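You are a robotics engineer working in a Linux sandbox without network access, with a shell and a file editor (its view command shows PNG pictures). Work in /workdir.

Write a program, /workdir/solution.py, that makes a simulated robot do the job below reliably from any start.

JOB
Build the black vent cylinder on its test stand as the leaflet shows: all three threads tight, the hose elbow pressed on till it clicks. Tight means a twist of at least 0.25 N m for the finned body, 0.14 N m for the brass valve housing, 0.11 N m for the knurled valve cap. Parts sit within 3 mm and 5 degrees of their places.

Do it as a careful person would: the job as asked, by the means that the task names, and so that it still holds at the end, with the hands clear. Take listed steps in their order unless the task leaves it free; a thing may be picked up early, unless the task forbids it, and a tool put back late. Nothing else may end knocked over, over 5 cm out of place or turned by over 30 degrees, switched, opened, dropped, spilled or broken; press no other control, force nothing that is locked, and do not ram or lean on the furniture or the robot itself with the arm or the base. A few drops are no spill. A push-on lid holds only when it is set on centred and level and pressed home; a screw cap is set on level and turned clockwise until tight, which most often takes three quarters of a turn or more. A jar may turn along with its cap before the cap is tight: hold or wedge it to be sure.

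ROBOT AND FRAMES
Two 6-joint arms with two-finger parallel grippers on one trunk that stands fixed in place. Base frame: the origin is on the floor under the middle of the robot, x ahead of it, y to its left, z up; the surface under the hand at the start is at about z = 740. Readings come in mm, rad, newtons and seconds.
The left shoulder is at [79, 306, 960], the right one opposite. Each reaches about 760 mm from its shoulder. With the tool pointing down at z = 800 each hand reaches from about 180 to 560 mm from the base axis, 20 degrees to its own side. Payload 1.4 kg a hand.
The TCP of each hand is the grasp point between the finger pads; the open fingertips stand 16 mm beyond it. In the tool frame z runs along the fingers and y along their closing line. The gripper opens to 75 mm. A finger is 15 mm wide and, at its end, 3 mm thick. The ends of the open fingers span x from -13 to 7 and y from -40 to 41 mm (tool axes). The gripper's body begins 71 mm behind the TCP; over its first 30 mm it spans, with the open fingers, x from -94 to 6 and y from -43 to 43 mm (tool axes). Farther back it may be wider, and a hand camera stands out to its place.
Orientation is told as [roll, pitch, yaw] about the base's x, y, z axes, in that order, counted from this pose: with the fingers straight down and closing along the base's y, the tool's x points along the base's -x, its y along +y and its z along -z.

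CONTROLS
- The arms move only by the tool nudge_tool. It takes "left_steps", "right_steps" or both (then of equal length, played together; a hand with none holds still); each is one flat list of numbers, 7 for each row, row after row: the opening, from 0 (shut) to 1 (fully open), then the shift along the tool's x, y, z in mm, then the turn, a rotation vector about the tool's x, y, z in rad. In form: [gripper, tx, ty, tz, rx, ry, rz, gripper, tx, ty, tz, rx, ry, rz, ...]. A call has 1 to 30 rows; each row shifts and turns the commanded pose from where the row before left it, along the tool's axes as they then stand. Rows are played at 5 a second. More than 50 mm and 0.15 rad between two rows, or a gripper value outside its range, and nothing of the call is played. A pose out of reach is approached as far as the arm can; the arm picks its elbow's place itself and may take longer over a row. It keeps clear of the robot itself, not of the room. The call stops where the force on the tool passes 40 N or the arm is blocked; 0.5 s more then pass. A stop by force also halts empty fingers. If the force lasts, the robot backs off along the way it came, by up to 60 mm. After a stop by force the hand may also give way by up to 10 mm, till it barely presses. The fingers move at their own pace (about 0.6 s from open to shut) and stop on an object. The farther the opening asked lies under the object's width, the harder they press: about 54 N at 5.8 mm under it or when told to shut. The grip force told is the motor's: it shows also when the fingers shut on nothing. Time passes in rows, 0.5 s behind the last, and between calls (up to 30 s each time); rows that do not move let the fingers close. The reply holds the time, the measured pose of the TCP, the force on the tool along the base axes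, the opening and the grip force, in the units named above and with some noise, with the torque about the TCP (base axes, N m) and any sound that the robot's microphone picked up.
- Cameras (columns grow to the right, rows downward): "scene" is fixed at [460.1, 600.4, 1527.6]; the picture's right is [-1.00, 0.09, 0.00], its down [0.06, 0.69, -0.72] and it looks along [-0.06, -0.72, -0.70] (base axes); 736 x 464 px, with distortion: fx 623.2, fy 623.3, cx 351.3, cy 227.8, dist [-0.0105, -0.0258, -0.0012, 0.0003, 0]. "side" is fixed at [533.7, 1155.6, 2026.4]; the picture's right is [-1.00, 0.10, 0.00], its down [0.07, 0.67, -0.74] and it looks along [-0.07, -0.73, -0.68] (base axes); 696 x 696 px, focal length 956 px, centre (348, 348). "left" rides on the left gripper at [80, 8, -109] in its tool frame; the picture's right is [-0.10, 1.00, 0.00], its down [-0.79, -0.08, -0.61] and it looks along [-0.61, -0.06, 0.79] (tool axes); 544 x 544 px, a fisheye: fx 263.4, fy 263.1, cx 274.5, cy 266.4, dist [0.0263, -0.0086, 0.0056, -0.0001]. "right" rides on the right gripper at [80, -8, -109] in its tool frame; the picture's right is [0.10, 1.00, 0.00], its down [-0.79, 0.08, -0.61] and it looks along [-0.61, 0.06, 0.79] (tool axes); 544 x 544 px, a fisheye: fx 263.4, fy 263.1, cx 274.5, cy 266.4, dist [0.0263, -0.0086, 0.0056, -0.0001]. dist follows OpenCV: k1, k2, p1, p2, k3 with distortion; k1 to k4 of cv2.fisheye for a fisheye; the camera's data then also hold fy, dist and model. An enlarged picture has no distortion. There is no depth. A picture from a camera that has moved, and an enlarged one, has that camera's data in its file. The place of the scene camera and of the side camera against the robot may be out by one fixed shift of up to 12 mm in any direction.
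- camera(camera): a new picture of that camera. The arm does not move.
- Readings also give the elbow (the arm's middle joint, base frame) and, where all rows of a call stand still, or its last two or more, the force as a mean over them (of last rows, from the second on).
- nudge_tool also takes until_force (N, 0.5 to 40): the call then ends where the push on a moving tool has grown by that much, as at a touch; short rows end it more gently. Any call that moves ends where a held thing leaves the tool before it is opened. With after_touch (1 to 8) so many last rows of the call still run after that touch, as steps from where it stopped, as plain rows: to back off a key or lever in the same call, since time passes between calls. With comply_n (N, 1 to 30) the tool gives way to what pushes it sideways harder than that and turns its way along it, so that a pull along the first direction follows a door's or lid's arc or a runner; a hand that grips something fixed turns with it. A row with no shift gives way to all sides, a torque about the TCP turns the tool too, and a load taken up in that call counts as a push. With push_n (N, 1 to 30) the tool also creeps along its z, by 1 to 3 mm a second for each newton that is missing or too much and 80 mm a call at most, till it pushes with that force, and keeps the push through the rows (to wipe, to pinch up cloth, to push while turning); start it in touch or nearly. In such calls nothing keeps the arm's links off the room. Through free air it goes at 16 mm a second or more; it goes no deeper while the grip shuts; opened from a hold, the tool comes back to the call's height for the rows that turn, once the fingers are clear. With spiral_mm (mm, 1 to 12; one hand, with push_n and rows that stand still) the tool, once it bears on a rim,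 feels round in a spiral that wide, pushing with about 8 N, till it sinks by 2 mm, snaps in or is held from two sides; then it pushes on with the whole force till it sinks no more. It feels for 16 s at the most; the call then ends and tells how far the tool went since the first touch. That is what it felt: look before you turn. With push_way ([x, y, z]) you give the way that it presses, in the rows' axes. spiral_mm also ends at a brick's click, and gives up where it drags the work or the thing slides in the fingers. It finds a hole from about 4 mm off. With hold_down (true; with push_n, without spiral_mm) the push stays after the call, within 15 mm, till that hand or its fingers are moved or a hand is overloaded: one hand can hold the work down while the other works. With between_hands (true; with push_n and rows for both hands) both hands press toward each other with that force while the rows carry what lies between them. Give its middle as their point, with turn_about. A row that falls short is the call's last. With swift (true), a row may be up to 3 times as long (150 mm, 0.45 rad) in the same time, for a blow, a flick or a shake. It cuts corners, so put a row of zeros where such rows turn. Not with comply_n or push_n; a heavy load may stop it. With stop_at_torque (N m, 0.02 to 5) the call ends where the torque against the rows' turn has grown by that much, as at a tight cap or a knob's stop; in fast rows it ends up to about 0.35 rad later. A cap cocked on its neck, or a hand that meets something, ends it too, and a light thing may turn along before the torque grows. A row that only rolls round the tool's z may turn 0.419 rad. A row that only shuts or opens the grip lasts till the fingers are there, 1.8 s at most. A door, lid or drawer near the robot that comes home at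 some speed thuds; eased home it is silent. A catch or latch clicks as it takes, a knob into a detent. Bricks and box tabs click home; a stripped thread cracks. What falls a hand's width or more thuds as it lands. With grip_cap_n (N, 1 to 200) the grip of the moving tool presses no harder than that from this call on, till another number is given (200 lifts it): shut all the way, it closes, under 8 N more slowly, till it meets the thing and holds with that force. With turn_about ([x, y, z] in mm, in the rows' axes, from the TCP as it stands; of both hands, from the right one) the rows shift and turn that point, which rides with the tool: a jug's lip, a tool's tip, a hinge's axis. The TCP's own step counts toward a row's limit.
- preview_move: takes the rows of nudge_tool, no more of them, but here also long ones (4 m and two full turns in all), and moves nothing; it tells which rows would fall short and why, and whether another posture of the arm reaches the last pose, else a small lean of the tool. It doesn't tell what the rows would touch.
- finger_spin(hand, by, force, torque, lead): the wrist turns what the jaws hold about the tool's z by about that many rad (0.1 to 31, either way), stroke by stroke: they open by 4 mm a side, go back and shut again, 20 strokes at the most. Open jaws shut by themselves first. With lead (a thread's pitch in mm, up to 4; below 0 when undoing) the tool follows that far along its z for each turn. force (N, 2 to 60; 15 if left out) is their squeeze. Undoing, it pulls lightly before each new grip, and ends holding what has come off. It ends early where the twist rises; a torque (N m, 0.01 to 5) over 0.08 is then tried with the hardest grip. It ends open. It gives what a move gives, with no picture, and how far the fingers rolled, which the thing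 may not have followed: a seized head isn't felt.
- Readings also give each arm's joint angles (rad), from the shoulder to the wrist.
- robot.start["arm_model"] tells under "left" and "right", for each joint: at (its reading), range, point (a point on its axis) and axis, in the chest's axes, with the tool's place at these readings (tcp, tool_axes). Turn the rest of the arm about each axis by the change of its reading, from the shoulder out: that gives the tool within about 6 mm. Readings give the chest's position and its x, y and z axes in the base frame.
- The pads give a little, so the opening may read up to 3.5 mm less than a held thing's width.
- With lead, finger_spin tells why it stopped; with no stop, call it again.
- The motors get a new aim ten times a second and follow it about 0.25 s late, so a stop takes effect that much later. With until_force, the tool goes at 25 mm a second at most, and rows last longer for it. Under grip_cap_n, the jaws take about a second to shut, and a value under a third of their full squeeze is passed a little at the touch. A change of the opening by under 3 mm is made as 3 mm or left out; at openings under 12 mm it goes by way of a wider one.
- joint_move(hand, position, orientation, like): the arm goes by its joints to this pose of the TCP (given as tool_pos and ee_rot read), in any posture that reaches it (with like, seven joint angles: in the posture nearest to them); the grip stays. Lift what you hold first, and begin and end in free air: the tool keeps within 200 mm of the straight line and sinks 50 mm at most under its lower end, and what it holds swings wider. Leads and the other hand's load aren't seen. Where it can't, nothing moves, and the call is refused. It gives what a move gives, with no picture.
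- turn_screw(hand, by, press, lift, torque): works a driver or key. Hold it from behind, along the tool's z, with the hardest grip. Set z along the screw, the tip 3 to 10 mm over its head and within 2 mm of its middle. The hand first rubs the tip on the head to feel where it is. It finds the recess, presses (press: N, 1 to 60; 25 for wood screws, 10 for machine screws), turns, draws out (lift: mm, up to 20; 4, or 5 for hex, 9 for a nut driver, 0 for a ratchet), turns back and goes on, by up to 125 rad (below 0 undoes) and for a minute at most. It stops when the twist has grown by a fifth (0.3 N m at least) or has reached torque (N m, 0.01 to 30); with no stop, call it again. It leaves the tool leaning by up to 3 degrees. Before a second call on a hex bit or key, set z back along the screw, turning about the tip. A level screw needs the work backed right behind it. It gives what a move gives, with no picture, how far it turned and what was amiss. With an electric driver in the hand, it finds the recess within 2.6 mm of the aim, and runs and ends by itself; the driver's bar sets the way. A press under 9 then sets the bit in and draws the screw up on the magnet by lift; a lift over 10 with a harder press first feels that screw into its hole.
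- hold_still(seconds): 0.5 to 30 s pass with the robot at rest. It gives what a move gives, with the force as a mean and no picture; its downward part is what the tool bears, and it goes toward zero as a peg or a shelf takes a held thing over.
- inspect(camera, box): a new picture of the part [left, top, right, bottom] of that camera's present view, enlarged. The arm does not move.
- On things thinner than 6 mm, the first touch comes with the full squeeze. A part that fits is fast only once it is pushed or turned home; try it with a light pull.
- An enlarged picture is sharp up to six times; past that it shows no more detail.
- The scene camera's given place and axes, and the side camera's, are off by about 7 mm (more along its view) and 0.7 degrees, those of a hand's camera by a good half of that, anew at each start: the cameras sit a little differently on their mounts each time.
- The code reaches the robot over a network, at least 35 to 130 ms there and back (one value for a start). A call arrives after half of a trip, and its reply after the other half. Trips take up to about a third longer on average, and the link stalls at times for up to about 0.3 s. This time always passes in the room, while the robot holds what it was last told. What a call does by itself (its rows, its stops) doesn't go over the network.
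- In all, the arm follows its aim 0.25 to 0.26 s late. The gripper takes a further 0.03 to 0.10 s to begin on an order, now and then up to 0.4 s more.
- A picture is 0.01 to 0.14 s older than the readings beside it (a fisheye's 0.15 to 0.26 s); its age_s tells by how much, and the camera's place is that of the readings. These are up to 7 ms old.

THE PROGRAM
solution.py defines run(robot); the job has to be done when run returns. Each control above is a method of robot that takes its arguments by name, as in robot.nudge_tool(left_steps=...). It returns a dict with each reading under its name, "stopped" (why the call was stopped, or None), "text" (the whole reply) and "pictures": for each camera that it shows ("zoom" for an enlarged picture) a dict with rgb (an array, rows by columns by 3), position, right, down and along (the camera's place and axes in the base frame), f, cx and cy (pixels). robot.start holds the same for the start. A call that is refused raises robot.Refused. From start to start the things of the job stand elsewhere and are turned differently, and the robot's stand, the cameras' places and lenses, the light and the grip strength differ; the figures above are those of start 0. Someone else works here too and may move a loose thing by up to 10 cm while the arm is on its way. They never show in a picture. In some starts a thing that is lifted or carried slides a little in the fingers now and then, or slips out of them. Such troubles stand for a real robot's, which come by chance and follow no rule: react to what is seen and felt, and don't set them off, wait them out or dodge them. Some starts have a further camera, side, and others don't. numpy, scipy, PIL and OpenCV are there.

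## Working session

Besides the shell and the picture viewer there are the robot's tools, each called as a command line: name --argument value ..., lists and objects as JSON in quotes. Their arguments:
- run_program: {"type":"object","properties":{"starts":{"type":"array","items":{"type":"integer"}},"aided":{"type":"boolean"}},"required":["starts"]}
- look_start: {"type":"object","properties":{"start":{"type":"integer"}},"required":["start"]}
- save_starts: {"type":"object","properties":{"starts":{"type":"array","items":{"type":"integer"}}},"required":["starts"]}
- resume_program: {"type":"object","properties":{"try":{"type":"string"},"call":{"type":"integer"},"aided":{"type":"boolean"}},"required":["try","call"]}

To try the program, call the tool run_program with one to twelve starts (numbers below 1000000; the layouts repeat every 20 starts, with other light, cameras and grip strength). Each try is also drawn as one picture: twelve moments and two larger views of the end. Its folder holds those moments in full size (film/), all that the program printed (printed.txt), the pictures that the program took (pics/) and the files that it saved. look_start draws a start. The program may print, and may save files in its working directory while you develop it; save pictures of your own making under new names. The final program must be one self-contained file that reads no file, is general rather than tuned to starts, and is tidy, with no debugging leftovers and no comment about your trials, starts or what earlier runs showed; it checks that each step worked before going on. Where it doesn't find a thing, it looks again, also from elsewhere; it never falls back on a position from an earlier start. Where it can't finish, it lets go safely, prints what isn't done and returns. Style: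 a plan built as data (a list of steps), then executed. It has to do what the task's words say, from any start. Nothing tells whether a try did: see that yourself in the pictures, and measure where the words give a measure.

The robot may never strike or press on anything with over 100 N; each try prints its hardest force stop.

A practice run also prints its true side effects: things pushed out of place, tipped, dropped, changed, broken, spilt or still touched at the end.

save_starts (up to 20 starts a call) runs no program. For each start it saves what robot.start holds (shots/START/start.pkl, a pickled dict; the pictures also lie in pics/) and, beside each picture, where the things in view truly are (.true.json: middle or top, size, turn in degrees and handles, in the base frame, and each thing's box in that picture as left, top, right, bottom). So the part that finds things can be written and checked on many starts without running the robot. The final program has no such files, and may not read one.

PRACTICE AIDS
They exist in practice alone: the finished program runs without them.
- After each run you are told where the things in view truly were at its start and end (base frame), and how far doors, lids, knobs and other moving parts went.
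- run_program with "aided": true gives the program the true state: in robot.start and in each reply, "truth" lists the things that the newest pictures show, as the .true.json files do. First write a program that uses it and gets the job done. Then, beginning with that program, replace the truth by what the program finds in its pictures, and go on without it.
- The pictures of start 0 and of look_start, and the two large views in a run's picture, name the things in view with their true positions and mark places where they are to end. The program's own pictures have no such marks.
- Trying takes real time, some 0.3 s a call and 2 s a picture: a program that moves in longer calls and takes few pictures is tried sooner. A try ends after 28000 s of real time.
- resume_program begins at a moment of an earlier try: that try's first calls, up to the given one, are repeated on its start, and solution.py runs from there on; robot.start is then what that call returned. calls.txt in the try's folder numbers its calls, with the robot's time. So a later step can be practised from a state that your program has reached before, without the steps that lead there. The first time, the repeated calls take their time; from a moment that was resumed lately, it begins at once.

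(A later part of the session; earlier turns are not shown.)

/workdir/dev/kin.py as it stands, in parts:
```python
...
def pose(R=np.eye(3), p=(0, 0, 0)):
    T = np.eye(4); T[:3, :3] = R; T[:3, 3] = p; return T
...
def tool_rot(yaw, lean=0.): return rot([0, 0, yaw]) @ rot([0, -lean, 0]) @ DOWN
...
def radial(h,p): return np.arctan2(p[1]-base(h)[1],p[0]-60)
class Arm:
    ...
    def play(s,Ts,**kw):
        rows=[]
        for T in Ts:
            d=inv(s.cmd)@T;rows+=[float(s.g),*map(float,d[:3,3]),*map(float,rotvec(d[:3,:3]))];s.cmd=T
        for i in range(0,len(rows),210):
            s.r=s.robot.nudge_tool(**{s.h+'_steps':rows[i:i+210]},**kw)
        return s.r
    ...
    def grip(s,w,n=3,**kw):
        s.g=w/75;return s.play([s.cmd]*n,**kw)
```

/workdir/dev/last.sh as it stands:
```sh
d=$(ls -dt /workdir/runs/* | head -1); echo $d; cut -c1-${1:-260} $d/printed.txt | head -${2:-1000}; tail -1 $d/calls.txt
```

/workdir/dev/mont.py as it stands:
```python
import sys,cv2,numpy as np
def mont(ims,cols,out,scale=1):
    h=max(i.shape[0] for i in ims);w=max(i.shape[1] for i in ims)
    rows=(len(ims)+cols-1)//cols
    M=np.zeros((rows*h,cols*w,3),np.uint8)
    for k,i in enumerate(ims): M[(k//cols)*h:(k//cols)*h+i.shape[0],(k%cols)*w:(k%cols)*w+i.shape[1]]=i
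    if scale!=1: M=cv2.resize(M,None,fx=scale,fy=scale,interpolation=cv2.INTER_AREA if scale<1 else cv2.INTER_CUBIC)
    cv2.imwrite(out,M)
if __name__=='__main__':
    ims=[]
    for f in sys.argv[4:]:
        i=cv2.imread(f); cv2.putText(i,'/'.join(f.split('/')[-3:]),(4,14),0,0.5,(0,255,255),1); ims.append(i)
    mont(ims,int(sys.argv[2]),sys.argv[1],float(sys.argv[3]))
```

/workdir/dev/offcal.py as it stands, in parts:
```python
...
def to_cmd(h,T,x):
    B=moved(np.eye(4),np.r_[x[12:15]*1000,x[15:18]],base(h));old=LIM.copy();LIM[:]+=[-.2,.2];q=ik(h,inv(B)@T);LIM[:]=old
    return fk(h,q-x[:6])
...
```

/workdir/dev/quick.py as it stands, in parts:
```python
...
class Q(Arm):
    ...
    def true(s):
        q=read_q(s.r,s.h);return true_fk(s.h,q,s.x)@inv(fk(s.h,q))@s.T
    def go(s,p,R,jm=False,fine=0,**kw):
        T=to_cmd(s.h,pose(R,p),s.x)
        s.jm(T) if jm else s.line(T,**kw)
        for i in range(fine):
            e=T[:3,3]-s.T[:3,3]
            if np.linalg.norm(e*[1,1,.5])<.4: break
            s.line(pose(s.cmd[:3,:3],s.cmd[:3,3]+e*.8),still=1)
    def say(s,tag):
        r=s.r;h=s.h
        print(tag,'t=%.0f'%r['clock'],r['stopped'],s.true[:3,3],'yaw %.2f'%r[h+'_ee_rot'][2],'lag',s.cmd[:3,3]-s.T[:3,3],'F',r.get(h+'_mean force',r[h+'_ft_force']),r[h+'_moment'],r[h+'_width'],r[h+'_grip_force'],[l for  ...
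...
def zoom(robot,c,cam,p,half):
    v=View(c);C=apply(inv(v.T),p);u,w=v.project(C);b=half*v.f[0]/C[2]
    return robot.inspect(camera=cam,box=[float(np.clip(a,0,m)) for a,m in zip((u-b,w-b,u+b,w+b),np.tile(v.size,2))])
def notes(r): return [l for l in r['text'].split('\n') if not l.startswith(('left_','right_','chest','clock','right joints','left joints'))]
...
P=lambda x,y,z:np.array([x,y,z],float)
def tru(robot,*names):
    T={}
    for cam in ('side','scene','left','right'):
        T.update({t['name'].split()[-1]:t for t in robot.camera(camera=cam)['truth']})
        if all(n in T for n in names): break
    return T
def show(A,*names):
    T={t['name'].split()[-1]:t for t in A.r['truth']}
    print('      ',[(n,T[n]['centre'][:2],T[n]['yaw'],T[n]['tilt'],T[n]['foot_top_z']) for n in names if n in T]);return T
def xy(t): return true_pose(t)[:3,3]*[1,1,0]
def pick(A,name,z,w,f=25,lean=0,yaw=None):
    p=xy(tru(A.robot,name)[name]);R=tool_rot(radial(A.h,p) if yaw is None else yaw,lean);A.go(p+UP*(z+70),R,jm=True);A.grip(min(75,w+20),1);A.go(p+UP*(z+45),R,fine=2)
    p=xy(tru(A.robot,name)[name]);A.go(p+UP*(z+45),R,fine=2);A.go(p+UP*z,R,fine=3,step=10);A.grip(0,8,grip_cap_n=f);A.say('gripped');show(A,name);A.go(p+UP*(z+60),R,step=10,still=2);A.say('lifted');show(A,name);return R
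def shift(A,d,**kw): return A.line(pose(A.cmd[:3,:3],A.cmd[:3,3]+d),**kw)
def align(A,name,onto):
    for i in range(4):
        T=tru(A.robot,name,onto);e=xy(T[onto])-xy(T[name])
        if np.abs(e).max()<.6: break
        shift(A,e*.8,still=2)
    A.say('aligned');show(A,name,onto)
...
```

View /workdir/tmp/a.png

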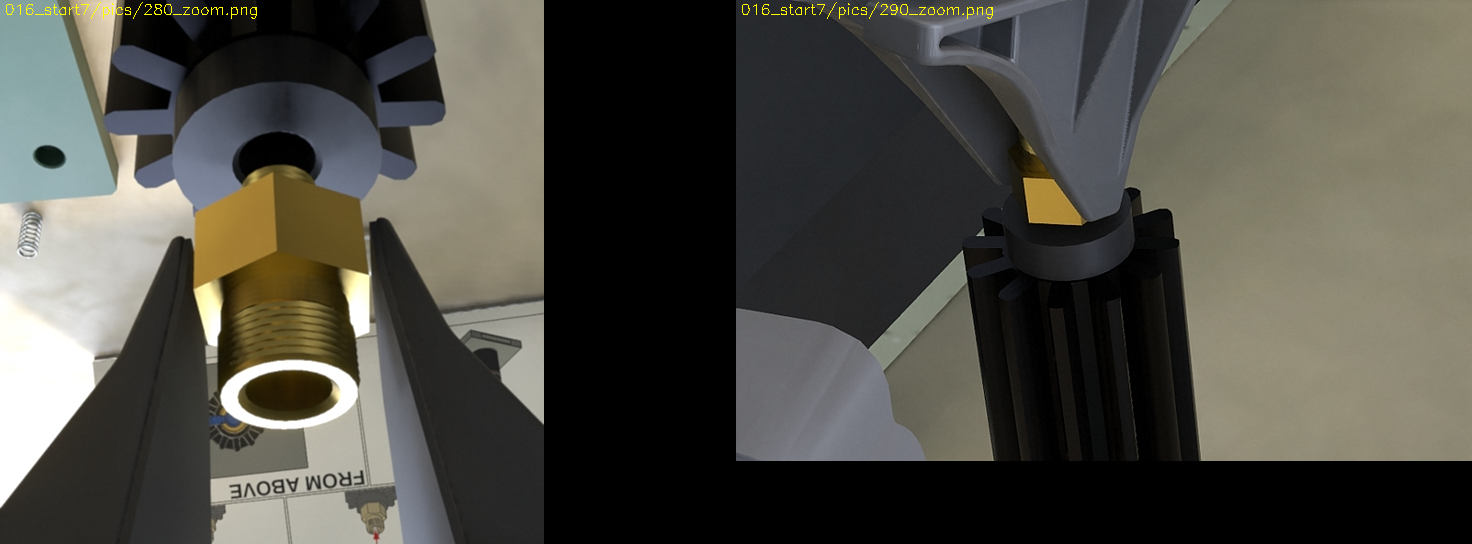

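```bash
cd /workdir; cat >> dev/quick.py <<'E'
def arc(A,p,y0,y1,lean,still=1,off=0,**kw):
    n=int(abs(y1-y0)/.13)+1;Ts=[to_cmd(A.h,pose(tool_rot(y,lean),p+off),A.x) for y in np.linspace(y0,y1,n+1)[1:]]
    return A.play(Ts+Ts[-1:]*still,**kw)
E
cat > solution.py <<'E'
import sys;sys.path.insert(0,'/workdir/dev')
from quick import *
def run(robot):
    A=Q(robot,'left',7);B=Q(robot,'right',7);sc=robot.camera(camera='scene')['pictures']['scene']
    A.cmd=pose(A.cmd[:3,:3],A.cmd[:3,3]+[2.8,.4,-2.9])
    st=P(301.7,58,0);y=radial('left',st);yb=radial('right',st);u=P(np.cos(yb),np.sin(yb),0)
    for k in range(10):
        p=st+UP*(963-.3*k)
        arc(A,p,y+.8,y-1.2,.3);A.say('turned');show(A,'housing','body');A.grip(40,1);arc(A,p+UP,y-1.2,y+.8,.3);A.grip(0,3,grip_cap_n=25)
    A.grip(40,1)
    B.go(st+UP*880-u*70,tool_rot(yb,1.05),jm=True);B.go(st+UP*860-u*50,tool_rot(yb,1.15),fine=2);B.go(st+UP*850-u*9,tool_rot(yb,1.25),step=10,fine=2);B.grip(0,4,grip_cap_n=200);B.say('hold')
    zoom(robot,sc,'scene',st+UP*930,120)
    A.grip(0,3,grip_cap_n=200)
    for k in range(1,11):
        A.go(p,tool_rot(y+.8-.03*k,.3),still=3)
        print(k,A.r['left_ee_rot'][2],A.r['left_moment'],A.r.get('left_mean force'),A.r['right_ee_rot'][2],A.r['right_moment'],A.r['left_width'],notes(A.r),[t['yaw'] for t in A.r['truth'] if t['name'][-4:] in ('body','sing')])
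E
```

```text
(no output)
```

resume_program --try "016_start7" --call 241 --aided true

```text
start 7: the program ran to its end; ended at 509 s after 62 calls; force stops 0; side effects: vent fins is still touched; vent valve is still touched; picture: runs/017_start7/film.png
truly, at the start (base frame, mm): vent test stand middle [344.0, 128.0, 770.0], turned -169.0 degrees; vent sleeve middle [301.0, 334.0, 776.0], turned -4.0 degrees; sealing washer middle [511.0, 436.0, 764.0], turned 178.0 degrees; valve poppet middle [562.0, 93.0, 753.0], turned 1.0 degrees; valve spring middle [528.0, -76.0, 751.0], turned -49.0 degrees; finned body middle [439.0, 256.0, 801.0], turned -79.0 degrees; brass valve housing middle [454.0, 149.0, 759.0], turned 175.0 degrees; knurled valve cap middle [560.0, -163.0, 757.0], turned -164.0 degrees; hose elbow middle [462.0, -227.0, 751.0], turned 165.0 degrees; washer rest middle [511.0, 436.0, 753.0], turned -92.0 degrees; valve parts board middle [445.0, -105.0, 753.0], turned -90.0 degrees; vent leaflet middle [729.0, 143.0, 873.0], turned -84.0 degrees
truly, at the end (base frame, mm): vent test stand middle [302.0, 58.0, 770.0], turned 174.0 degrees; vent sleeve middle [302.0, 57.0, 796.0], turned 116.0 degrees; sealing washer middle [302.0, 57.0, 820.0], turned -46.0 degrees; valve poppet middle [562.0, 93.0, 753.0], turned 1.0 degrees; valve spring middle [528.0, -76.0, 751.0], turned -49.0 degrees; finned body middle [302.0, 57.0, 883.0], turned 138.0 degrees; brass valve housing middle [302.0, 57.0, 954.0], turned 113.0 degrees; knurled valve cap middle [560.0, -163.0, 757.0], turned -164.0 degrees; hose elbow middle [462.0, -227.0, 751.0], turned 165.0 degrees; valve parts board middle [445.0, -105.0, 753.0], turned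 -90.0 degrees; vent leaflet middle [729.0, 143.0, 873.0], turned -84.0 degrees; washer rest middle [510.0, 435.0, 753.0], turned -91.0 degrees
421 None [301.6  58.  962.9] yaw -1.97 lag [-0.  -0.1 -0.8] F [-1.9, 0.4, 0.8] [0.02, -0.04, 0.06] 24.8 23.4 []
       [('housing', [302.0, 58.0], 15.0, 0, [937.0, 975.0]), ('body', [302.0, 58.0], -131.0, 0, [822.0, 945.0])]
turned t=432 None [301.2  56.6 962.3] yaw -1.97 lag [ 0.4  1.3 -0.6] F [-1.7, 1.5, -0.2] [-0.08, -0.12, 0.07] 23.7 20.8 []
       [('housing', [302.0, 57.0], -110.0, 0, [937.0, 975.0]), ('body', [302.0, 57.0], -132.0, 0, [822.0, 945.0])]
turned t=443 None [301.5  57.6 962.8] yaw -1.97 lag [ 0.1  0.3 -1.3] F [-2.0, 0.8, 1.0] [0.04, -0.04, 0.05] 24.6 22.7 []
       [('housing', [302.0, 57.0], 134.0, 0, [936.0, 974.0]), ('body', [302.0, 57.0], -132.0, 0, [822.0, 945.0])]
turned t=454 None [299.9  57.  962.5] yaw -1.96 lag [ 1.7  0.9 -1.3] F [-1.8, 0.6, -0.5] [0.03, 0.1, 0.1] 23.7 21.0 []
       [('housing', [301.0, 58.0], 10.0, 0, [936.0, 974.0]), ('body', [301.0, 57.0], -132.0, 0, [822.0, 945.0])]
turned t=465 None [301.   57.7 962.1] yaw -1.96 lag [ 0.6  0.2 -1.2] F [-0.8, 0.9, 0.1] [-0.08, 0.01, 0.07] 23.7 21.1 []
       [('housing', [301.0, 57.0], -112.0, 0, [935.0, 973.0]), ('body', [301.0, 57.0], -133.0, 0, [822.0, 945.0])]
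turned t=476 None [300.   57.7 962.7] yaw -1.95 lag [ 1.6  0.2 -2.1] F [-1.4, 1.9, -0.1] [-0.02, 0.03, 0.1] 23.7 21.6 []
       [('housing', [301.0, 57.0], 129.0, 0, [935.0, 973.0]), ('body', [301.0, 57.0], 138.0, 0, [822.0, 945.0])]
hold t=494 None [296.7  51.8 850.7] yaw 0.80 lag [ 0.6  0.5 -0.6] F [0.36, -0.04, 0.23] [-0.1, 0.12, 0.0] 56.8 59.0 []
1 -0.007 [0.04, 0.04, 0.17] [1.41, -1.4, 2.42] 0.798 [-0.06, -0.03, -0.08] 24.6 [] [138.0, 129.0]
2 -0.035 [0.07, 0.07, 0.19] [0.92, -1.57, 1.23] 0.798 [-0.01, -0.03, -0.1] 24.6 [] [138.0, 127.0]
3 -0.061 [-0.06, 0.08, 0.26] [2.05, -1.91, 2.14] 0.798 [0.03, -0.06, -0.13] 24.4 [] [138.0, 125.0]
4 -0.086 [-0.06, 0.1, 0.25] [2.19, -1.92, 1.89] 0.798 [0.01, -0.05, -0.14] 24.4 [] [138.0, 124.0]
5 -0.115 [0.08, 0.07, 0.28] [1.55, -2.16, 2.14] 0.796 [-0.08, -0.06, -0.15] 24.4 [] [138.0, 122.0]
6 -0.146 [0.07, 0.02, 0.31] [1.1, -1.64, 1.57] 0.794 [-0.08, -0.06, -0.21] 24.4 [] [138.0, 120.0]
7 -0.173 [-0.01, 0.09, 0.33] [1.28, -1.13, 0.68] 0.794 [0.07, -0.15, -0.21] 24.4 [] [138.0, 119.0]
8 -0.2 [0.04, 0.03, 0.32] [0.93, -1.27, 1.88] 0.792 [-0.03, -0.17, -0.21] 24.4 [] [138.0, 117.0]
9 -0.227 [0.1, -0.02, 0.28] [-0.3, -0.84, 0.6] 0.792 [-0.05, -0.1, -0.19] 24.4 [] [138.0, 115.0]
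10 -0.258 [0.04, 0.03, 0.31] [0.25, -1.15, 1.2] 0.792 [-0.03, -0.1, -0.21] 24.4 [] [138.0, 113.0]
```

```bash
cd /workdir; head -10 runs/017_start7/printed.txt; tail -16 runs/017_start7/calls.txt;python3 dev/mont.py tmp/a.png 2 1 $(ls runs/017_start7/pics/*zoom*.png | tail -1)
```

```text
turned t=375 None [300.8  57.8 961.9] yaw -1.97 lag [0.8 0.1 1.2] F [-5.8, 3.7, -3.2] [-0.02, -0.08, 0.05] 26.2 3.0 []
       [('housing', [301.0, 57.0], 139.0, 0, [939.0, 977.0]), ('body', [301.0, 57.0], -124.0, 0, [822.0, 945.0])]
turned t=387 None [301.2  55.6 963.7] yaw -1.97 lag [ 0.4  2.3 -0.7] F [-1.2, 0.3, 0.2] [-0.11, -0.11, 0.08] 24.6 21.2 []
       [('housing', [302.0, 58.0], 16.0, 0, [938.0, 976.0]), ('body', [302.0, 58.0], -127.0, 0, [822.0, 945.0])]
turned t=398 None [301.1  55.9 964. ] yaw -1.97 lag [ 0.5  2.  -1.3] F [1.4, -1.4, 1.4] [-0.04, -0.13, 0.03] 23.9 20.1 []
       [('housing', [302.0, 58.0], -107.0, 0, [938.0, 976.0]), ('body', [302.0, 58.0], -130.0, 0, [822.0, 945.0])]
turned t=409 None [301.5  56.8 963.1] yaw -1.97 lag [ 0.1  1.1 -0.7] F [-1.7, 0.0, 2.4] [0.08, -0.09, 0.07] 23.7 21.7 []
       [('housing', [302.0, 58.0], 131.0, 0, [937.0, 975.0]), ('body', [302.0, 58.0], -131.0, 0, [822.0, 945.0])]
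turned t=421 None [301.6  58.  962.9] yaw -1.97 lag [-0.  -0.1 -0.8] F [-1.9, 0.4, 0.8] [0.02, -0.04, 0.06] 24.8 23.4 []
       [('housing', [302.0, 58.0], 15.0, 0, [937.0, 975.0]), ('body', [302.0, 58.0], -131.0, 0, [822.0, 945.0])]
288 490.0 s nudge_tool
289 491.0 s nudge_tool
290 491.9 s nudge_tool
291 493.6 s nudge_tool
292 493.6 s inspect
293 495.1 s nudge_tool
294 496.5 s nudge_tool
295 497.9 s nudge_tool
296 499.2 s nudge_tool
297 500.6 s nudge_tool
298 502.1 s nudge_tool
299 503.4 s nudge_tool
300 504.9 s nudge_tool
301 506.2 s nudge_tool
302 507.6 s nudge_tool
303 509.1 s nudge_tool
```

View /workdir/tmp/a.png

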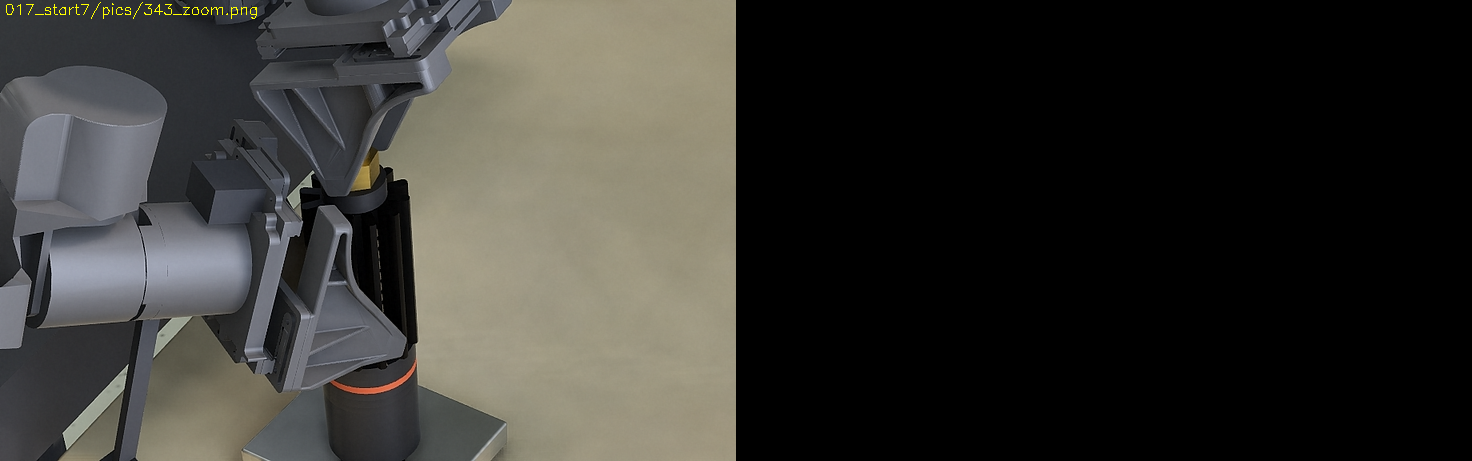

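```bash
cd /workdir; cat > solution.py <<'E'
import sys;sys.path.insert(0,'/workdir/dev')
from quick import *
def run(robot):
    A=Q(robot,'left',7);A.g=0;robot.camera(camera='scene')
    st=P(301.7,58,0);y=radial('left',st);p=st+UP*(963-.3*9);A.cmd=to_cmd('left',pose(tool_rot(y+.5,.3),p),A.x)
    for k in range(1,21):
        A.go(p,tool_rot(y+.5-.08*k,.3),still=3)
        print(k,A.r['left_ee_rot'][2],A.r['left_moment'][2],A.r['right_ee_rot'][2],A.r['right_moment'][2],A.r['left_width'],notes(A.r),[t['yaw'] for t in A.r['truth'] if t['name'][-4:] in ('body','sing')])
E
```

```text
(no output)
```

resume_program --try "017_start7" --call 303 --aided true

```text
start 7: the program ran to its end; ended at 537 s after 21 calls; force stops 0; side effects: vent fins is still touched; vent valve is still touched; picture: runs/018_start7/film.png
truly, at the start (base frame, mm): vent test stand middle [344.0, 128.0, 770.0], turned -169.0 degrees; vent sleeve middle [301.0, 334.0, 776.0], turned -4.0 degrees; sealing washer middle [511.0, 436.0, 764.0], turned 178.0 degrees; valve poppet middle [562.0, 93.0, 753.0], turned 1.0 degrees; valve spring middle [528.0, -76.0, 751.0], turned -49.0 degrees; finned body middle [439.0, 256.0, 801.0], turned -79.0 degrees; brass valve housing middle [454.0, 149.0, 759.0], turned 175.0 degrees; knurled valve cap middle [560.0, -163.0, 757.0], turned -164.0 degrees; hose elbow middle [462.0, -227.0, 751.0], turned 165.0 degrees; washer rest middle [511.0, 436.0, 753.0], turned -92.0 degrees; valve parts board middle [445.0, -105.0, 753.0], turned -90.0 degrees; vent leaflet middle [729.0, 143.0, 873.0], turned -84.0 degrees
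truly, at the end (base frame, mm): vent test stand middle [302.0, 58.0, 770.0], turned 174.0 degrees; vent sleeve middle [301.0, 58.0, 796.0], turned 109.0 degrees; sealing washer middle [302.0, 58.0, 820.0], turned -53.0 degrees; valve poppet middle [562.0, 93.0, 753.0], turned 1.0 degrees; valve spring middle [528.0, -76.0, 751.0], turned -49.0 degrees; finned body middle [301.0, 59.0, 884.0], turned 131.0 degrees; brass valve housing middle [302.0, 60.0, 954.0], turned 114.0 degrees; knurled valve cap middle [560.0, -163.0, 757.0], turned -164.0 degrees; hose elbow middle [462.0, -227.0, 751.0], turned 165.0 degrees; valve parts board middle [445.0, -105.0, 753.0], turned -90.0 degrees; vent leaflet middle [729.0, 143.0, 873.0], turned -84.0 degrees; washer rest middle [510.0, 435.0, 753.0], turned -91.0 degrees
1 -0.29 0.79 0.777 -0.61 24.4 [] [137.0, 112.0]
2 -0.358 0.86 0.759 -0.62 24.4 [] [133.0, 108.0]
3 -0.415 1.08 0.752 -0.91 24.4 [] [130.0, 104.0]
4 -0.476 1.22 0.75 -1.03 24.8 [] [130.0, 104.0]
5 -0.555 1.24 0.749 -0.95 25.5 [] [130.0, 104.0]
6 -0.637 1.16 0.747 -0.95 26.0 [] [130.0, 104.0]
7 -0.729 1.01 0.747 -0.87 26.2 [] [130.0, 104.0]
8 -0.81 1.04 0.747 -0.86 26.5 [] [130.0, 104.0]
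9 -0.976 0.21 0.785 -0.22 24.4 [] [131.0, 105.0]
10 -1.054 0.23 0.789 -0.27 23.7 [] [131.0, 105.0]
11 -1.131 0.35 0.79 -0.29 23.2 [] [131.0, 105.0]
12 -1.197 0.45 0.789 -0.39 23.0 [] [131.0, 105.0]
13 -1.251 0.63 0.779 -0.46 23.0 [] [131.0, 105.0]
14 -1.332 0.62 0.779 -0.5 23.0 [] [131.0, 105.0]
15 -1.398 0.75 0.773 -0.6 23.0 [] [131.0, 105.0]
16 -1.458 1.0 0.761 -0.76 23.2 [] [130.0, 104.0]
17 -1.545 0.86 0.761 -0.73 23.2 [] [130.0, 104.0]
18 -1.715 0.09 0.805 -0.1 0.0 ['stopped in row 3 (left hand): the held thing left the tool; the commanded pose is now the measured one'] [131.0, 114.0]
19 -1.794 0.05 0.806 -0.02 0.0 [] [131.0, 114.0]
20 -1.872 0.04 0.805 0.04 0.0 [] [131.0, 114.0]
```

```bash
cd /workdir; cat > solution.py <<'E'
import sys;sys.path.insert(0,'/workdir/dev')
from quick import *
def run(robot):
    A=Q(robot,'left',7);B=Q(robot,'right',7);sc=robot.camera(camera='scene')['pictures']['scene']
    A.grip(50);B.grip(75);A.cmd=A.T;B.cmd=B.T;shift(A,UP*50);st=xy(tru(robot,'body')['body']);y=radial('left',st);yb=radial('right',st);u=P(np.cos(yb),np.sin(yb),0)
    B.go(st+UP*870-u*70,tool_rot(yb,1.05));B.go(P(300,-250,930),tool_rot(0),jm=True)
    A.go(P(330,250,990),tool_rot(0),jm=True)
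    pick(A,'poppet',770,6,10,lean=.4)
    A.go(P(330,250,990),tool_rot(0,.4),jm=True);A.go(st+UP*1030,tool_rot(y,.4),jm=True);A.go(st+UP*1008,tool_rot(y,.4),fine=2,step=8);align(A,'poppet','housing')
    robot.inspect(camera='left',box=[210,180,340,310])
    for k in range(4): shift(A,-UP*5,step=2,still=2);A.say('down');show(A,'poppet','housing')
    robot.inspect(camera='left',box=[210,180,340,310])
    A.grip(25);shift(A,UP*35);show(A,'poppet');robot.inspect(camera='left',box=[210,140,340,270])
    A.go(P(330,250,1020),tool_rot(0,.4),jm=True);A=B;y=yb
    pick(A,'spring',768,10,10,lean=.45)
    A.go(P(330,-250,990),tool_rot(0,.4),jm=True);A.go(st+UP*1035,tool_rot(y,.45),jm=True);A.go(st+UP*1018,tool_rot(y,.45),fine=2,step=8);align(A,'spring','housing')
    robot.inspect(camera='right',box=[210,180,340,310])
    for k in range(5): shift(A,-UP*5,step=2,still=2);A.say('down');show(A,'spring','poppet')
    A.grip(25);shift(A,UP*35);show(A,'spring','poppet');robot.inspect(camera='right',box=[210,140,340,270])
    zoom(robot,sc,'scene',st+UP*970,40)
E
```

```text
(no output)
```

resume_program --try "018_start7" --call 305 --aided true

```text
start 7: the program ran to its end; ended at 596 s after 82 calls; force stops 0; side effects: none; picture: runs/019_start7/film.png
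truly, at the start (base frame, mm): vent test stand middle [344.0, 128.0, 770.0], turned -169.0 degrees; vent sleeve middle [301.0, 334.0, 776.0], turned -4.0 degrees; sealing washer middle [511.0, 436.0, 764.0], turned 178.0 degrees; valve poppet middle [562.0, 93.0, 753.0], turned 1.0 degrees; valve spring middle [528.0, -76.0, 751.0], turned -49.0 degrees; finned body middle [439.0, 256.0, 801.0], turned -79.0 degrees; brass valve housing middle [454.0, 149.0, 759.0], turned 175.0 degrees; knurled valve cap middle [560.0, -163.0, 757.0], turned -164.0 degrees; hose elbow middle [462.0, -227.0, 751.0], turned 165.0 degrees; washer rest middle [511.0, 436.0, 753.0], turned -92.0 degrees; valve parts board middle [445.0, -105.0, 753.0], turned -90.0 degrees; vent leaflet middle [729.0, 143.0, 873.0], turned -84.0 degrees
truly, at the end (base frame, mm): vent test stand middle [302.0, 58.0, 770.0], turned 174.0 degrees; vent sleeve middle [302.0, 57.0, 796.0], turned 115.0 degrees; sealing washer middle [302.0, 57.0, 820.0], turned -46.0 degrees; valve poppet middle [302.0, 57.0, 972.0], turned -20.0 degrees; valve spring middle [302.0, 57.0, 976.0], turned -18.0 degrees; finned body middle [302.0, 57.0, 883.0], turned 138.0 degrees; brass valve housing middle [302.0, 57.0, 954.0], turned 112.0 degrees; knurled valve cap middle [560.0, -163.0, 757.0], turned -164.0 degrees; hose elbow middle [462.0, -227.0, 751.0], turned 165.0 degrees; valve parts board middle [445.0, -105.0, 753.0], turned -90.0 degrees; washer rest middle [510.0, 435.0, 753.0], turned -91.0 degrees; vent leaflet middle [729.0, 143.0, 873.0], turned -84.0 degrees
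.0, 999.0]), ('housing', [302.0, 57.0], 112.0, 0, [935.0, 973.0])]
down t=554 None [299.6  57.2 995.5] yaw -0.78 lag [-0.5 -0.3 -0.7] F [1.37, 0.09, 1.55] [0.02, 0.04, 0.01] 3.9 13.9 []
       [('poppet', [301.0, 57.0], -20.0, 0, [969.0, 995.0]), ('housing', [302.0, 57.0], 112.0, 0, [935.0, 973.0])]
down t=555 None [299.4  57.1 990.1] yaw -0.78 lag [-0.3 -0.2 -0.4] F [2.42, -0.52, 1.59] [0.01, 0.04, -0.01] 3.9 13.4 []
       [('poppet', [301.0, 57.0], -20.0, 0, [964.0, 990.0]), ('housing', [302.0, 57.0], 112.0, 0, [935.0, 973.0])]
       [('poppet', [302.0, 57.0], -20.0, 0, [959.0, 985.0])]
gripped t=574 None [526.9 -76.9 766. ] yaw 0.40 lag [ 0.7 -0.7 -0.9] F [0.24, 0.45, 0.24] [0.03, 0.03, -0.02] 8.7 31.7 []
       [('spring', [528.0, -76.0], -49.0, 1, [741.0, 764.0])]
lifted t=577 None [526.7 -76.4 821.4] yaw 0.40 lag [1.2 0.4 6.6] F [0.23, -0.19, -2.03] [0.01, -0.01, 0.05] 8.7 31.9 []
       [('spring', [528.0, -76.0], -49.0, 1, [796.0, 819.0])]
aligned t=586 None [ 303.6   56.1 1018.6] yaw 0.93 lag [ 0.4 -0.4  3.2] F [-1.56, -1.26, -1.86] [0.03, 0.0, -0.01] 8.7 32.4 []
       [('spring', [302.0, 57.0], -19.0, 1, [993.0, 1016.0]), ('housing', [302.0, 57.0], 112.0, 0, [935.0, 973.0])]
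down t=587 None [ 303.7   56.1 1015.5] yaw 0.93 lag [ 0.3 -0.5  1.3] F [0.37, 1.39, 0.47] [-0.01, 0.02, -0.01] 8.7 31.8 []
       [('spring', [303.0, 57.0], -19.0, 1, [990.0, 1013.0]), ('poppet', [302.0, 57.0], -20.0, 0, [959.0, 985.0])]
down t=589 None [ 303.8   55.5 1010.8] yaw 0.93 lag [0.2 0.1 1. ] F [2.05, 3.47, 2.35] [-0.09, 0.06, -0.03] 8.7 32.1 []
       [('spring', [302.0, 56.0], -18.0, 1, [985.0, 1008.0]), ('poppet', [302.0, 57.0], -20.0, 0, [959.0, 985.0])]
down t=591 None [ 303.5   55.6 1004.5] yaw 0.93 lag [ 0.5 -0.1  2.3] F [1.49, 2.97, 1.28] [-0.02, -0.01, 0.0] 8.7 32.5 []
       [('spring', [302.0, 56.0], -19.0, 1, [979.0, 1002.0]), ('poppet', [302.0, 57.0], -20.0, 0, [959.0, 985.0])]
down t=592 None [303.8  55.4 999.8] yaw 0.93 lag [ 0.2 -0.   2. ] F [2.09, 3.52, 1.99] [-0.05, -0.01, -0.03] 8.7 32.1 []
       [('spring', [303.0, 56.0], -19.0, 1, [974.0, 997.0]), ('poppet', [302.0, 57.0], -20.0, 1, [959.0, 985.0])]
down t=594 None [303.9  56.2 998. ] yaw 0.93 lag [ 0.1 -0.8 -1.2] F [2.1, 4.22, 3.89] [-0.05, -0.03, -0.02] 8.7 32.7 []
       [('spring', [303.0, 57.0], -18.0, 0, [972.0, 995.0]), ('poppet', [302.0, 57.0], -20.0, 1, [959.0, 985.0])]
       [('spring', [302.0, 57.0], -18.0, 0, [964.0, 987.0]), ('poppet', [302.0, 57.0], -20.0, 0, [959.0, 985.0])]
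```

```bash
cd /workdir; sh dev/last.sh 200 17;python3 dev/mont.py tmp/a.png 3 .7 $(ls runs/019_start7/pics/*zoom*.png | tail -6)
```

```text
/workdir/runs/019_start7
gripped t=535 None [561.7  93.4 767.9] yaw -0.39 lag [ 0.  -0.1 -1.2] F [0.89, -0.27, -0.04] [0.04, 0.02, 0.01] 3.9 14.0 []
       [('poppet', [562.0, 92.0], 2.0, 0, [740.0, 766.0])]
lifted t=537 None [559.7  94.1 822.7] yaw -0.39 lag [ 2.4 -1.1  7.1] F [0.42, -0.31, -1.69] [0.02, -0.04, -0.03] 3.9 13.4 []
       [('poppet', [559.0, 93.0], 2.0, 1, [795.0, 821.0])]
aligned t=549 None [ 300.6   57.  1008.9] yaw -0.78 lag [-1.6 -0.1  0.9] F [2.67, -1.82, 0.96] [-0.01, 0.01, 0.0] 3.9 13.4 []
       [('poppet', [302.0, 56.0], -21.0, 0, [982.0, 1009.0]), ('housing', [302.0, 57.0], 112.0, 0, [935.0, 973.0])]
down t=550 None [ 299.6   57.  1004.2] yaw -0.78 lag [-0.6 -0.1  0.5] F [2.35, -1.49, 1.81] [0.0, 0.01, 0.02] 3.9 13.6 []
       [('poppet', [301.0, 56.0], -21.0, 0, [978.0, 1004.0]), ('housing', [302.0, 57.0], 112.0, 0, [935.0, 973.0])]
down t=552 None [299.7  56.6 999.5] yaw -0.78 lag [-0.7  0.3  0.2] F [2.76, -2.24, 2.17] [0.01, 0.0, -0.02] 3.9 13.4 []
       [('poppet', [301.0, 56.0], -21.0, 0, [973.0, 999.0]), ('housing', [302.0, 57.0], 112.0, 0, [935.0, 973.0])]
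down t=554 None [299.6  57.2 995.5] yaw -0.78 lag [-0.5 -0.3 -0.7] F [1.37, 0.09, 1.55] [0.02, 0.04, 0.01] 3.9 13.9 []
       [('poppet', [301.0, 57.0], -20.0, 0, [969.0, 995.0]), ('housing', [302.0, 57.0], 112.0, 0, [935.0, 973.0])]
down t=555 None [299.4  57.1 990.1] yaw -0.78 lag [-0.3 -0.2 -0.4] F [2.42, -0.52, 1.59] [0.01, 0.04, -0.01] 3.9 13.4 []
       [('poppet', [301.0, 57.0], -20.0, 0, [964.0, 990.0]), ('housing', [302.0, 57.0], 112.0, 0, [935.0, 973.0])]
       [('poppet', [302.0, 57.0], -20.0, 0, [959.0, 985.0])]
gripped t=574 None [526.9 -76.9 766. ] yaw 0.40 lag [ 0.7 -0.7 -0.9] F [0.24, 0.45, 0.24] [0.03, 0.03, -0.02] 8.7 31.7 []
       [('spring', [528.0, -76.0], -49.0, 1, [741.0, 764.0])]
387 596.4 s inspect
```

View /workdir/tmp/a.png

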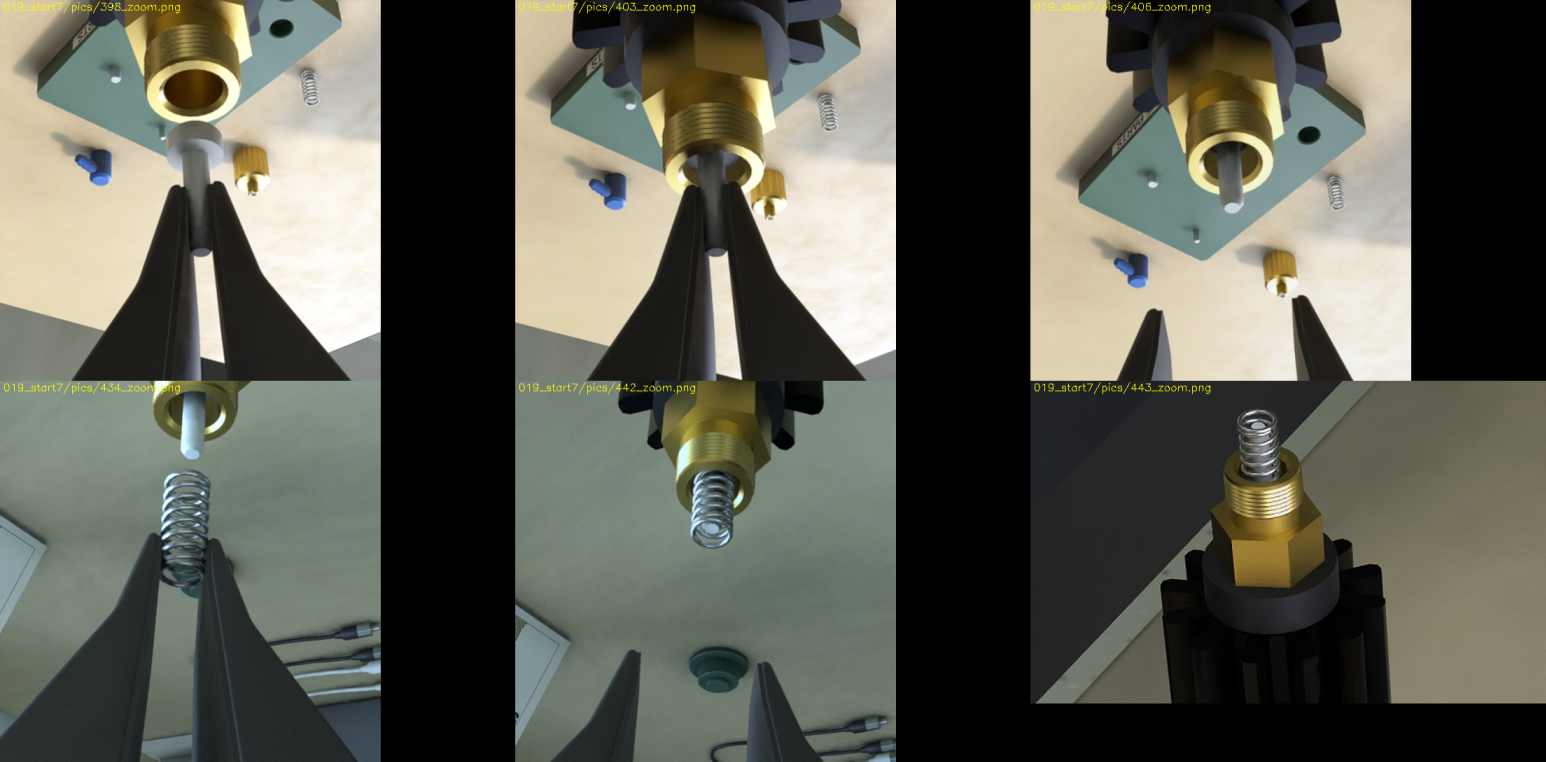

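```bash
cd /workdir; cat > solution.py <<'E'
import sys;sys.path.insert(0,'/workdir/dev')
from quick import *
def run(robot):
    B=Q(robot,'left',7);A=Q(robot,'right',7);sc=robot.camera(camera='scene')['pictures']['scene']
    st=P(302,57,0);y=radial('right',st);yb=radial('left',st);u=P(np.cos(yb),np.sin(yb),0)
    A.go(P(330,-250,1020),tool_rot(0,.4),jm=True)
    pick(A,'cap',764,26,25,lean=.45)
    A.go(P(330,-250,990),tool_rot(0,.4),jm=True);A.go(st+UP*1035,tool_rot(y+.7,.55),jm=True);A.go(st+UP*1018,tool_rot(y+.7,.45),fine=2,step=8);align(A,'cap','housing')
    robot.inspect(camera='right',box=[210,170,350,310])
    for k in range(7): shift(A,-UP*5,step=2,still=2);A.say('down');show(A,'cap','spring')
    robot.inspect(camera='right',box=[210,170,350,310])
    p=A.true[:3,3]-UP*3
    for k in range(14):
        arc(A,p,y+.7,y-.7,.45);A.say('turned');T=show(A,'cap','body');A.grip(40,1);p[2]=T['cap']['foot_top_z'][0]+24;arc(A,p+UP,y-.7,y+.7,.45);A.grip(0,3,grip_cap_n=25)
    A.grip(40,1)
    zoom(robot,sc,'scene',st+UP*970,40)
E
```

```text
(no output)
```

resume_program --try "019_start7" --call 387 --aided true

```text
start 7: the program ran to its end; ended at 764 s after 95 calls; force stops 0; side effects: none; picture: runs/020_start7/film.png
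truly, at the start (base frame, mm): vent test stand middle [344.0, 128.0, 770.0], turned -169.0 degrees; vent sleeve middle [301.0, 334.0, 776.0], turned -4.0 degrees; sealing washer middle [511.0, 436.0, 764.0], turned 178.0 degrees; valve poppet middle [562.0, 93.0, 753.0], turned 1.0 degrees; valve spring middle [528.0, -76.0, 751.0], turned -49.0 degrees; finned body middle [439.0, 256.0, 801.0], turned -79.0 degrees; brass valve housing middle [454.0, 149.0, 759.0], turned 175.0 degrees; knurled valve cap middle [560.0, -163.0, 757.0], turned -164.0 degrees; hose elbow middle [462.0, -227.0, 751.0], turned 165.0 degrees; washer rest middle [511.0, 436.0, 753.0], turned -92.0 degrees; valve parts board middle [445.0, -105.0, 753.0], turned -90.0 degrees; vent leaflet middle [729.0, 143.0, 873.0], turned -84.0 degrees
truly, at the end (base frame, mm): vent test stand middle [302.0, 58.0, 770.0], turned 174.0 degrees; vent sleeve middle [301.0, 57.0, 796.0], turned 61.0 degrees; sealing washer middle [301.0, 57.0, 820.0], turned -100.0 degrees; valve poppet middle [301.0, 57.0, 972.0], turned -74.0 degrees; valve spring middle [301.0, 57.0, 976.0], turned -71.0 degrees; finned body middle [301.0, 57.0, 883.0], turned 84.0 degrees; brass valve housing middle [301.0, 57.0, 954.0], turned 58.0 degrees; knurled valve cap middle [301.0, 57.0, 984.0], turned -123.0 degrees; hose elbow middle [462.0, -227.0, 751.0], turned 165.0 degrees; valve parts board middle [445.0, -105.0, 753.0], turned -90.0 degrees; washer rest middle [510.0, 435.0, 753.0], turned -91.0 degrees
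aw 0.22 lag [-2.2  0.4 -2.1] F [-0.8, -3.4, 0.0] [0.08, -0.05, 0.06] 24.8 22.5 []
       [('cap', [301.0, 58.0], -43.0, 0, [970.0, 1004.0]), ('body', [301.0, 58.0], 137.0, 0, [822.0, 945.0])]
turned t=676 None [303.   59.  994.1] yaw 0.22 lag [-2.1  0.5 -0.2] F [-0.6, -3.5, 0.9] [0.07, -0.01, 0.09] 25.1 22.4 []
       [('cap', [301.0, 58.0], -123.0, 0, [969.0, 1004.0]), ('body', [301.0, 57.0], 137.0, 0, [822.0, 945.0])]
turned t=685 None [303.7  58.9 994.6] yaw 0.22 lag [-2.8  0.6 -1.7] F [-1.3, -3.2, 0.0] [0.0, -0.05, 0.06] 25.1 20.9 []
       [('cap', [301.0, 57.0], 157.0, 0, [969.0, 1004.0]), ('body', [301.0, 57.0], 137.0, 0, [822.0, 945.0])]
turned t=694 None [302.9  59.2 994.7] yaw 0.22 lag [-2.   0.3 -1.8] F [0.1, -3.6, -0.3] [-0.01, 0.06, 0.05] 24.8 21.8 []
       [('cap', [300.0, 57.0], 76.0, 0, [969.0, 1003.0]), ('body', [301.0, 57.0], 137.0, 0, [822.0, 945.0])]
turned t=703 None [303.9  59.4 994.7] yaw 0.22 lag [-2.9  0.1 -1.8] F [0.4, -2.6, -0.2] [0.0, -0.05, 0.04] 24.8 20.9 []
       [('cap', [301.0, 57.0], -4.0, 0, [969.0, 1003.0]), ('body', [301.0, 57.0], 137.0, 0, [822.0, 945.0])]
turned t=712 None [303.6  59.3 994.9] yaw 0.23 lag [-2.6  0.2 -2. ] F [-0.6, -3.8, -0.7] [0.04, 0.01, 0.1] 24.8 21.8 []
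       [('cap', [301.0, 58.0], -84.0, 0, [968.0, 1003.0]), ('body', [301.0, 58.0], 137.0, 0, [822.0, 945.0])]
turned t=721 None [303.3  59.2 993.1] yaw 0.22 lag [-2.4  0.3 -1.2] F [-0.9, -3.8, 0.4] [0.01, -0.08, 0.06] 25.1 21.5 []
       [('cap', [301.0, 57.0], -164.0, 0, [968.0, 1003.0]), ('body', [301.0, 57.0], 137.0, 0, [822.0, 945.0])]
turned t=730 None [303.5  59.1 993.8] yaw 0.23 lag [-2.5  0.4 -1.9] F [0.5, -3.9, -0.9] [-0.05, -0.07, 0.05] 24.8 22.0 []
       [('cap', [301.0, 57.0], 117.0, 0, [968.0, 1002.0]), ('body', [301.0, 57.0], 137.0, 0, [822.0, 945.0])]
turned t=739 None [303.8  59.6 993.4] yaw 0.22 lag [-2.8 -0.1 -1.5] F [-1.7, -6.8, 0.3] [0.03, -0.05, 0.04] 24.6 23.3 []
       [('cap', [300.0, 57.0], 36.0, 0, [967.0, 1002.0]), ('body', [301.0, 57.0], 137.0, 0, [822.0, 945.0])]
turned t=748 None [303.2  60.2 992.5] yaw 0.22 lag [-2.2 -0.8 -1.6] F [-0.8, -3.2, -0.1] [0.06, -0.05, 0.07] 24.8 22.4 []
       [('cap', [299.0, 58.0], -44.0, 1, [967.0, 1002.0]), ('body', [300.0, 58.0], 136.0, 1, [822.0, 946.0])]
turned t=757 None [303.4  59.8 993.2] yaw 0.23 lag [-2.4 -0.3 -2.3] F [-0.3, -3.8, 0.0] [0.02, -0.05, 0.18] 24.6 20.2 []
       [('cap', [300.0, 58.0], -123.0, 0, [967.0, 1002.0]), ('body', [301.0, 57.0], 83.0, 0, [822.0, 945.0])]
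```

```bash
cd /workdir; sh dev/last.sh 200 40;python3 dev/mont.py tmp/a.png 3 .7 $(ls runs/020_start7/pics/*zoom*.png | tail -3)
```

```text
/workdir/runs/020_start7
gripped t=614 None [ 559.4 -162.8  761.7] yaw 0.22 lag [-0.5  0.4 -1.6] F [0.62, -0.05, 0.39] [0.02, 0.05, -0.01] 25.3 23.0 []
       [('cap', [560.0, -164.0], -164.0, 0, [740.0, 775.0])]
lifted t=617 None [ 556.6 -164.7  816.3] yaw 0.22 lag [3.3 1.7 7.7] F [-1.2, -0.31, -2.83] [0.01, -0.07, -0.01] 25.3 23.4 []
       [('cap', [557.0, -165.0], -164.0, 1, [794.0, 829.0])]
aligned t=625 None [ 301.5   59.1 1016.5] yaw 1.63 lag [0.2 1.6 0.7] F [-2.6, -3.59, -2.94] [0.03, 0.0, 0.01] 25.3 22.3 []
       [('cap', [302.0, 57.0], -84.0, 0, [994.0, 1029.0]), ('housing', [302.0, 57.0], 112.0, 0, [935.0, 973.0])]
down t=627 None [ 301.3   59.5 1012.6] yaw 1.63 lag [ 0.4  1.2 -0.4] F [2.2, 2.05, 2.0] [-0.03, 0.03, 0.03] 25.3 23.1 []
       [('cap', [302.0, 57.0], -84.0, 1, [990.0, 1025.0]), ('spring', [302.0, 57.0], -18.0, 0, [964.0, 987.0])]
down t=629 None [ 301.6   60.  1005.9] yaw 1.63 lag [0.2 0.6 1.3] F [3.51, 3.64, 2.43] [0.0, 0.05, 0.0] 25.3 23.0 []
       [('cap', [302.0, 58.0], -84.0, 1, [983.0, 1018.0]), ('spring', [302.0, 57.0], -18.0, 0, [964.0, 987.0])]
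down t=630 None [301.4  59.9 999. ] yaw 1.63 lag [0.4 0.6 3.2] F [2.15, 2.61, 1.02] [0.0, 0.08, 0.01] 25.3 23.2 []
       [('cap', [302.0, 58.0], -84.0, 1, [976.0, 1011.0]), ('spring', [302.0, 57.0], -18.0, 0, [964.0, 987.0])]
down t=632 None [301.4  59.8 994. ] yaw 1.62 lag [0.4 0.6 3.2] F [1.87, 1.61, 1.21] [-0.01, 0.02, 0.06] 25.3 23.6 []
       [('cap', [302.0, 58.0], -84.0, 1, [971.0, 1006.0]), ('spring', [302.0, 57.0], -18.0, 0, [964.0, 987.0])]
down t=634 None [300.8  59.6 993.2] yaw 1.63 lag [ 1.   0.8 -1.1] F [2.79, 3.32, 3.4] [-0.09, -0.07, 0.02] 25.3 23.5 []
       [('cap', [301.0, 57.0], -84.0, 0, [971.0, 1005.0]), ('spring', [301.0, 57.0], -18.0, 0, [964.0, 987.0])]
down t=635 None [300.9  59.4 993. ] yaw 1.63 lag [ 0.8  1.  -5.9] F [3.29, 3.42, 5.53] [-0.09, 0.0, -0.02] 25.3 23.2 []
       [('cap', [301.0, 57.0], -84.0, 0, [971.0, 1005.0]), ('spring', [301.0, 57.0], -18.0, 0, [964.0, 987.0])]
down t=637 None [300.9  59.5 992.3] yaw 1.63 lag [  0.8   0.9 -10.2] F [2.21, 1.7, 6.67] [-0.08, 0.11, 0.01] 25.3 23.4 []
       [('cap', [301.0, 57.0], -84.0, 0, [971.0, 1005.0]), ('spring', [301.0, 57.0], -18.0, 0, [964.0, 987.0])]
turned t=640 None [301.6  58.2 992.6] yaw 0.23 lag [-0.7  1.4 -3.2] F [-1.1, -2.9, -0.4] [-0.01, -0.04, 0.06] 25.3 23.3 []
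       [('cap', [301.0, 57.0], -163.0, 0, [970.0, 1005.0]), ('body', [301.0, 58.0], 137.0, 0, [822.0, 945.0])]
turned t=649 None [303.5  58.8 995.6] yaw 0.23 lag [-2.5  0.7 -1.7] F [-0.4, -2.2, 0.0] [-0.05, 0.01, 0.03] 24.8 21.8 []
       [('cap', [301.0, 57.0], 117.0, 0, [970.0, 1005.0]), ('body', [301.0, 57.0], 137.0, 0, [822.0, 945.0])]
turned t=658 None [303.5  58.5 996.1] yaw 0.23 lag [-2.6  1.  -2.2] F [-1.0, -2.6, 0.0] [-0.07, -0.02, 0.11] 25.1 22.2 []
       [('cap', [301.0, 57.0], 37.0, 0, [970.0, 1004.0]), ('body', [301.0, 57.0], 137.0, 0, [822.0, 945.0])]
turned t=667 None [303.1  59.1 996. ] yaw 0.22 lag [-2.2  0.4 -2.1] F [-0.8, -3.4, 0.0] [0.08, -0.05, 0.06] 24.8 22.5 []
       [('cap', [301.0, 58.0], -43.0, 0, [970.0, 1004.0]), ('body', [301.0, 58.0], 137.0, 0, [822.0, 945.0])]
turned t=676 None [303.   59.  994.1] yaw 0.22 lag [-2.1  0.5 -0.2] F [-0.6, -3.5, 0.9] [0.07, -0.01, 0.09] 25.1 22.4 []
       [('cap', [301.0, 58.0], -123.0, 0, [969.0, 1004.0]), ('body', [301.0, 57.0], 137.0, 0, [822.0, 945.0])]
turned t=685 None [303.7  58.9 994.6] yaw 0.22 lag [-2.8  0.6 -1.7] F [-1.3, -3.2, 0.0] [0.0, -0.05, 0.06] 25.1 20.9 []
       [('cap', [301.0, 57.0], 157.0, 0, [969.0, 1004.0]), ('body', [301.0, 57.0], 137.0, 0, [822.0, 945.0])]
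turned t=694 None [302.9  59.2 994.7] yaw 0.22 lag [-2.   0.3 -1.8] F [0.1, -3.6, -0.3] [-0.01, 0.06, 0.05] 24.8 21.8 []
       [('cap', [300.0, 57.0], 76.0, 0, [969.0, 1003.0]), ('body', [301.0, 57.0], 137.0, 0, [822.0, 945.0])]
turned t=703 None [303.9  59.4 994.7] yaw 0.22 lag [-2.9  0.1 -1.8] F [0.4, -2.6, -0.2] [0.0, -0.05, 0.04] 24.8 20.9 []
       [('cap', [301.0, 57.0], -4.0, 0, [969.0, 1003.0]), ('body', [301.0, 57.0], 137.0, 0, [822.0, 945.0])]
turned t=712 None [303.6  59.3 994.9] yaw 0.23 lag [-2.6  0.2 -2. ] F [-0.6, -3.8, -0.7] [0.04, 0.01, 0.1] 24.8 21.8 []
       [('cap', [301.0, 58.0], -84.0, 0, [968.0, 1003.0]), ('body', [301.0, 58.0], 137.0, 0, [822.0, 945.0])]
turned t=721 None [303.3  59.2 993.1] yaw 0.22 lag [-2.4  0.3 -1.2] F [-0.9, -3.8, 0.4] [0.01, -0.08, 0.06] 25.1 21.5 []
       [('cap', [301.0, 57.0], -164.0, 0, [968.0, 1003.0]), ('body', [301.0, 57.0], 137.0, 0, [822.0, 945.0])]
482 764.0 s inspect
```

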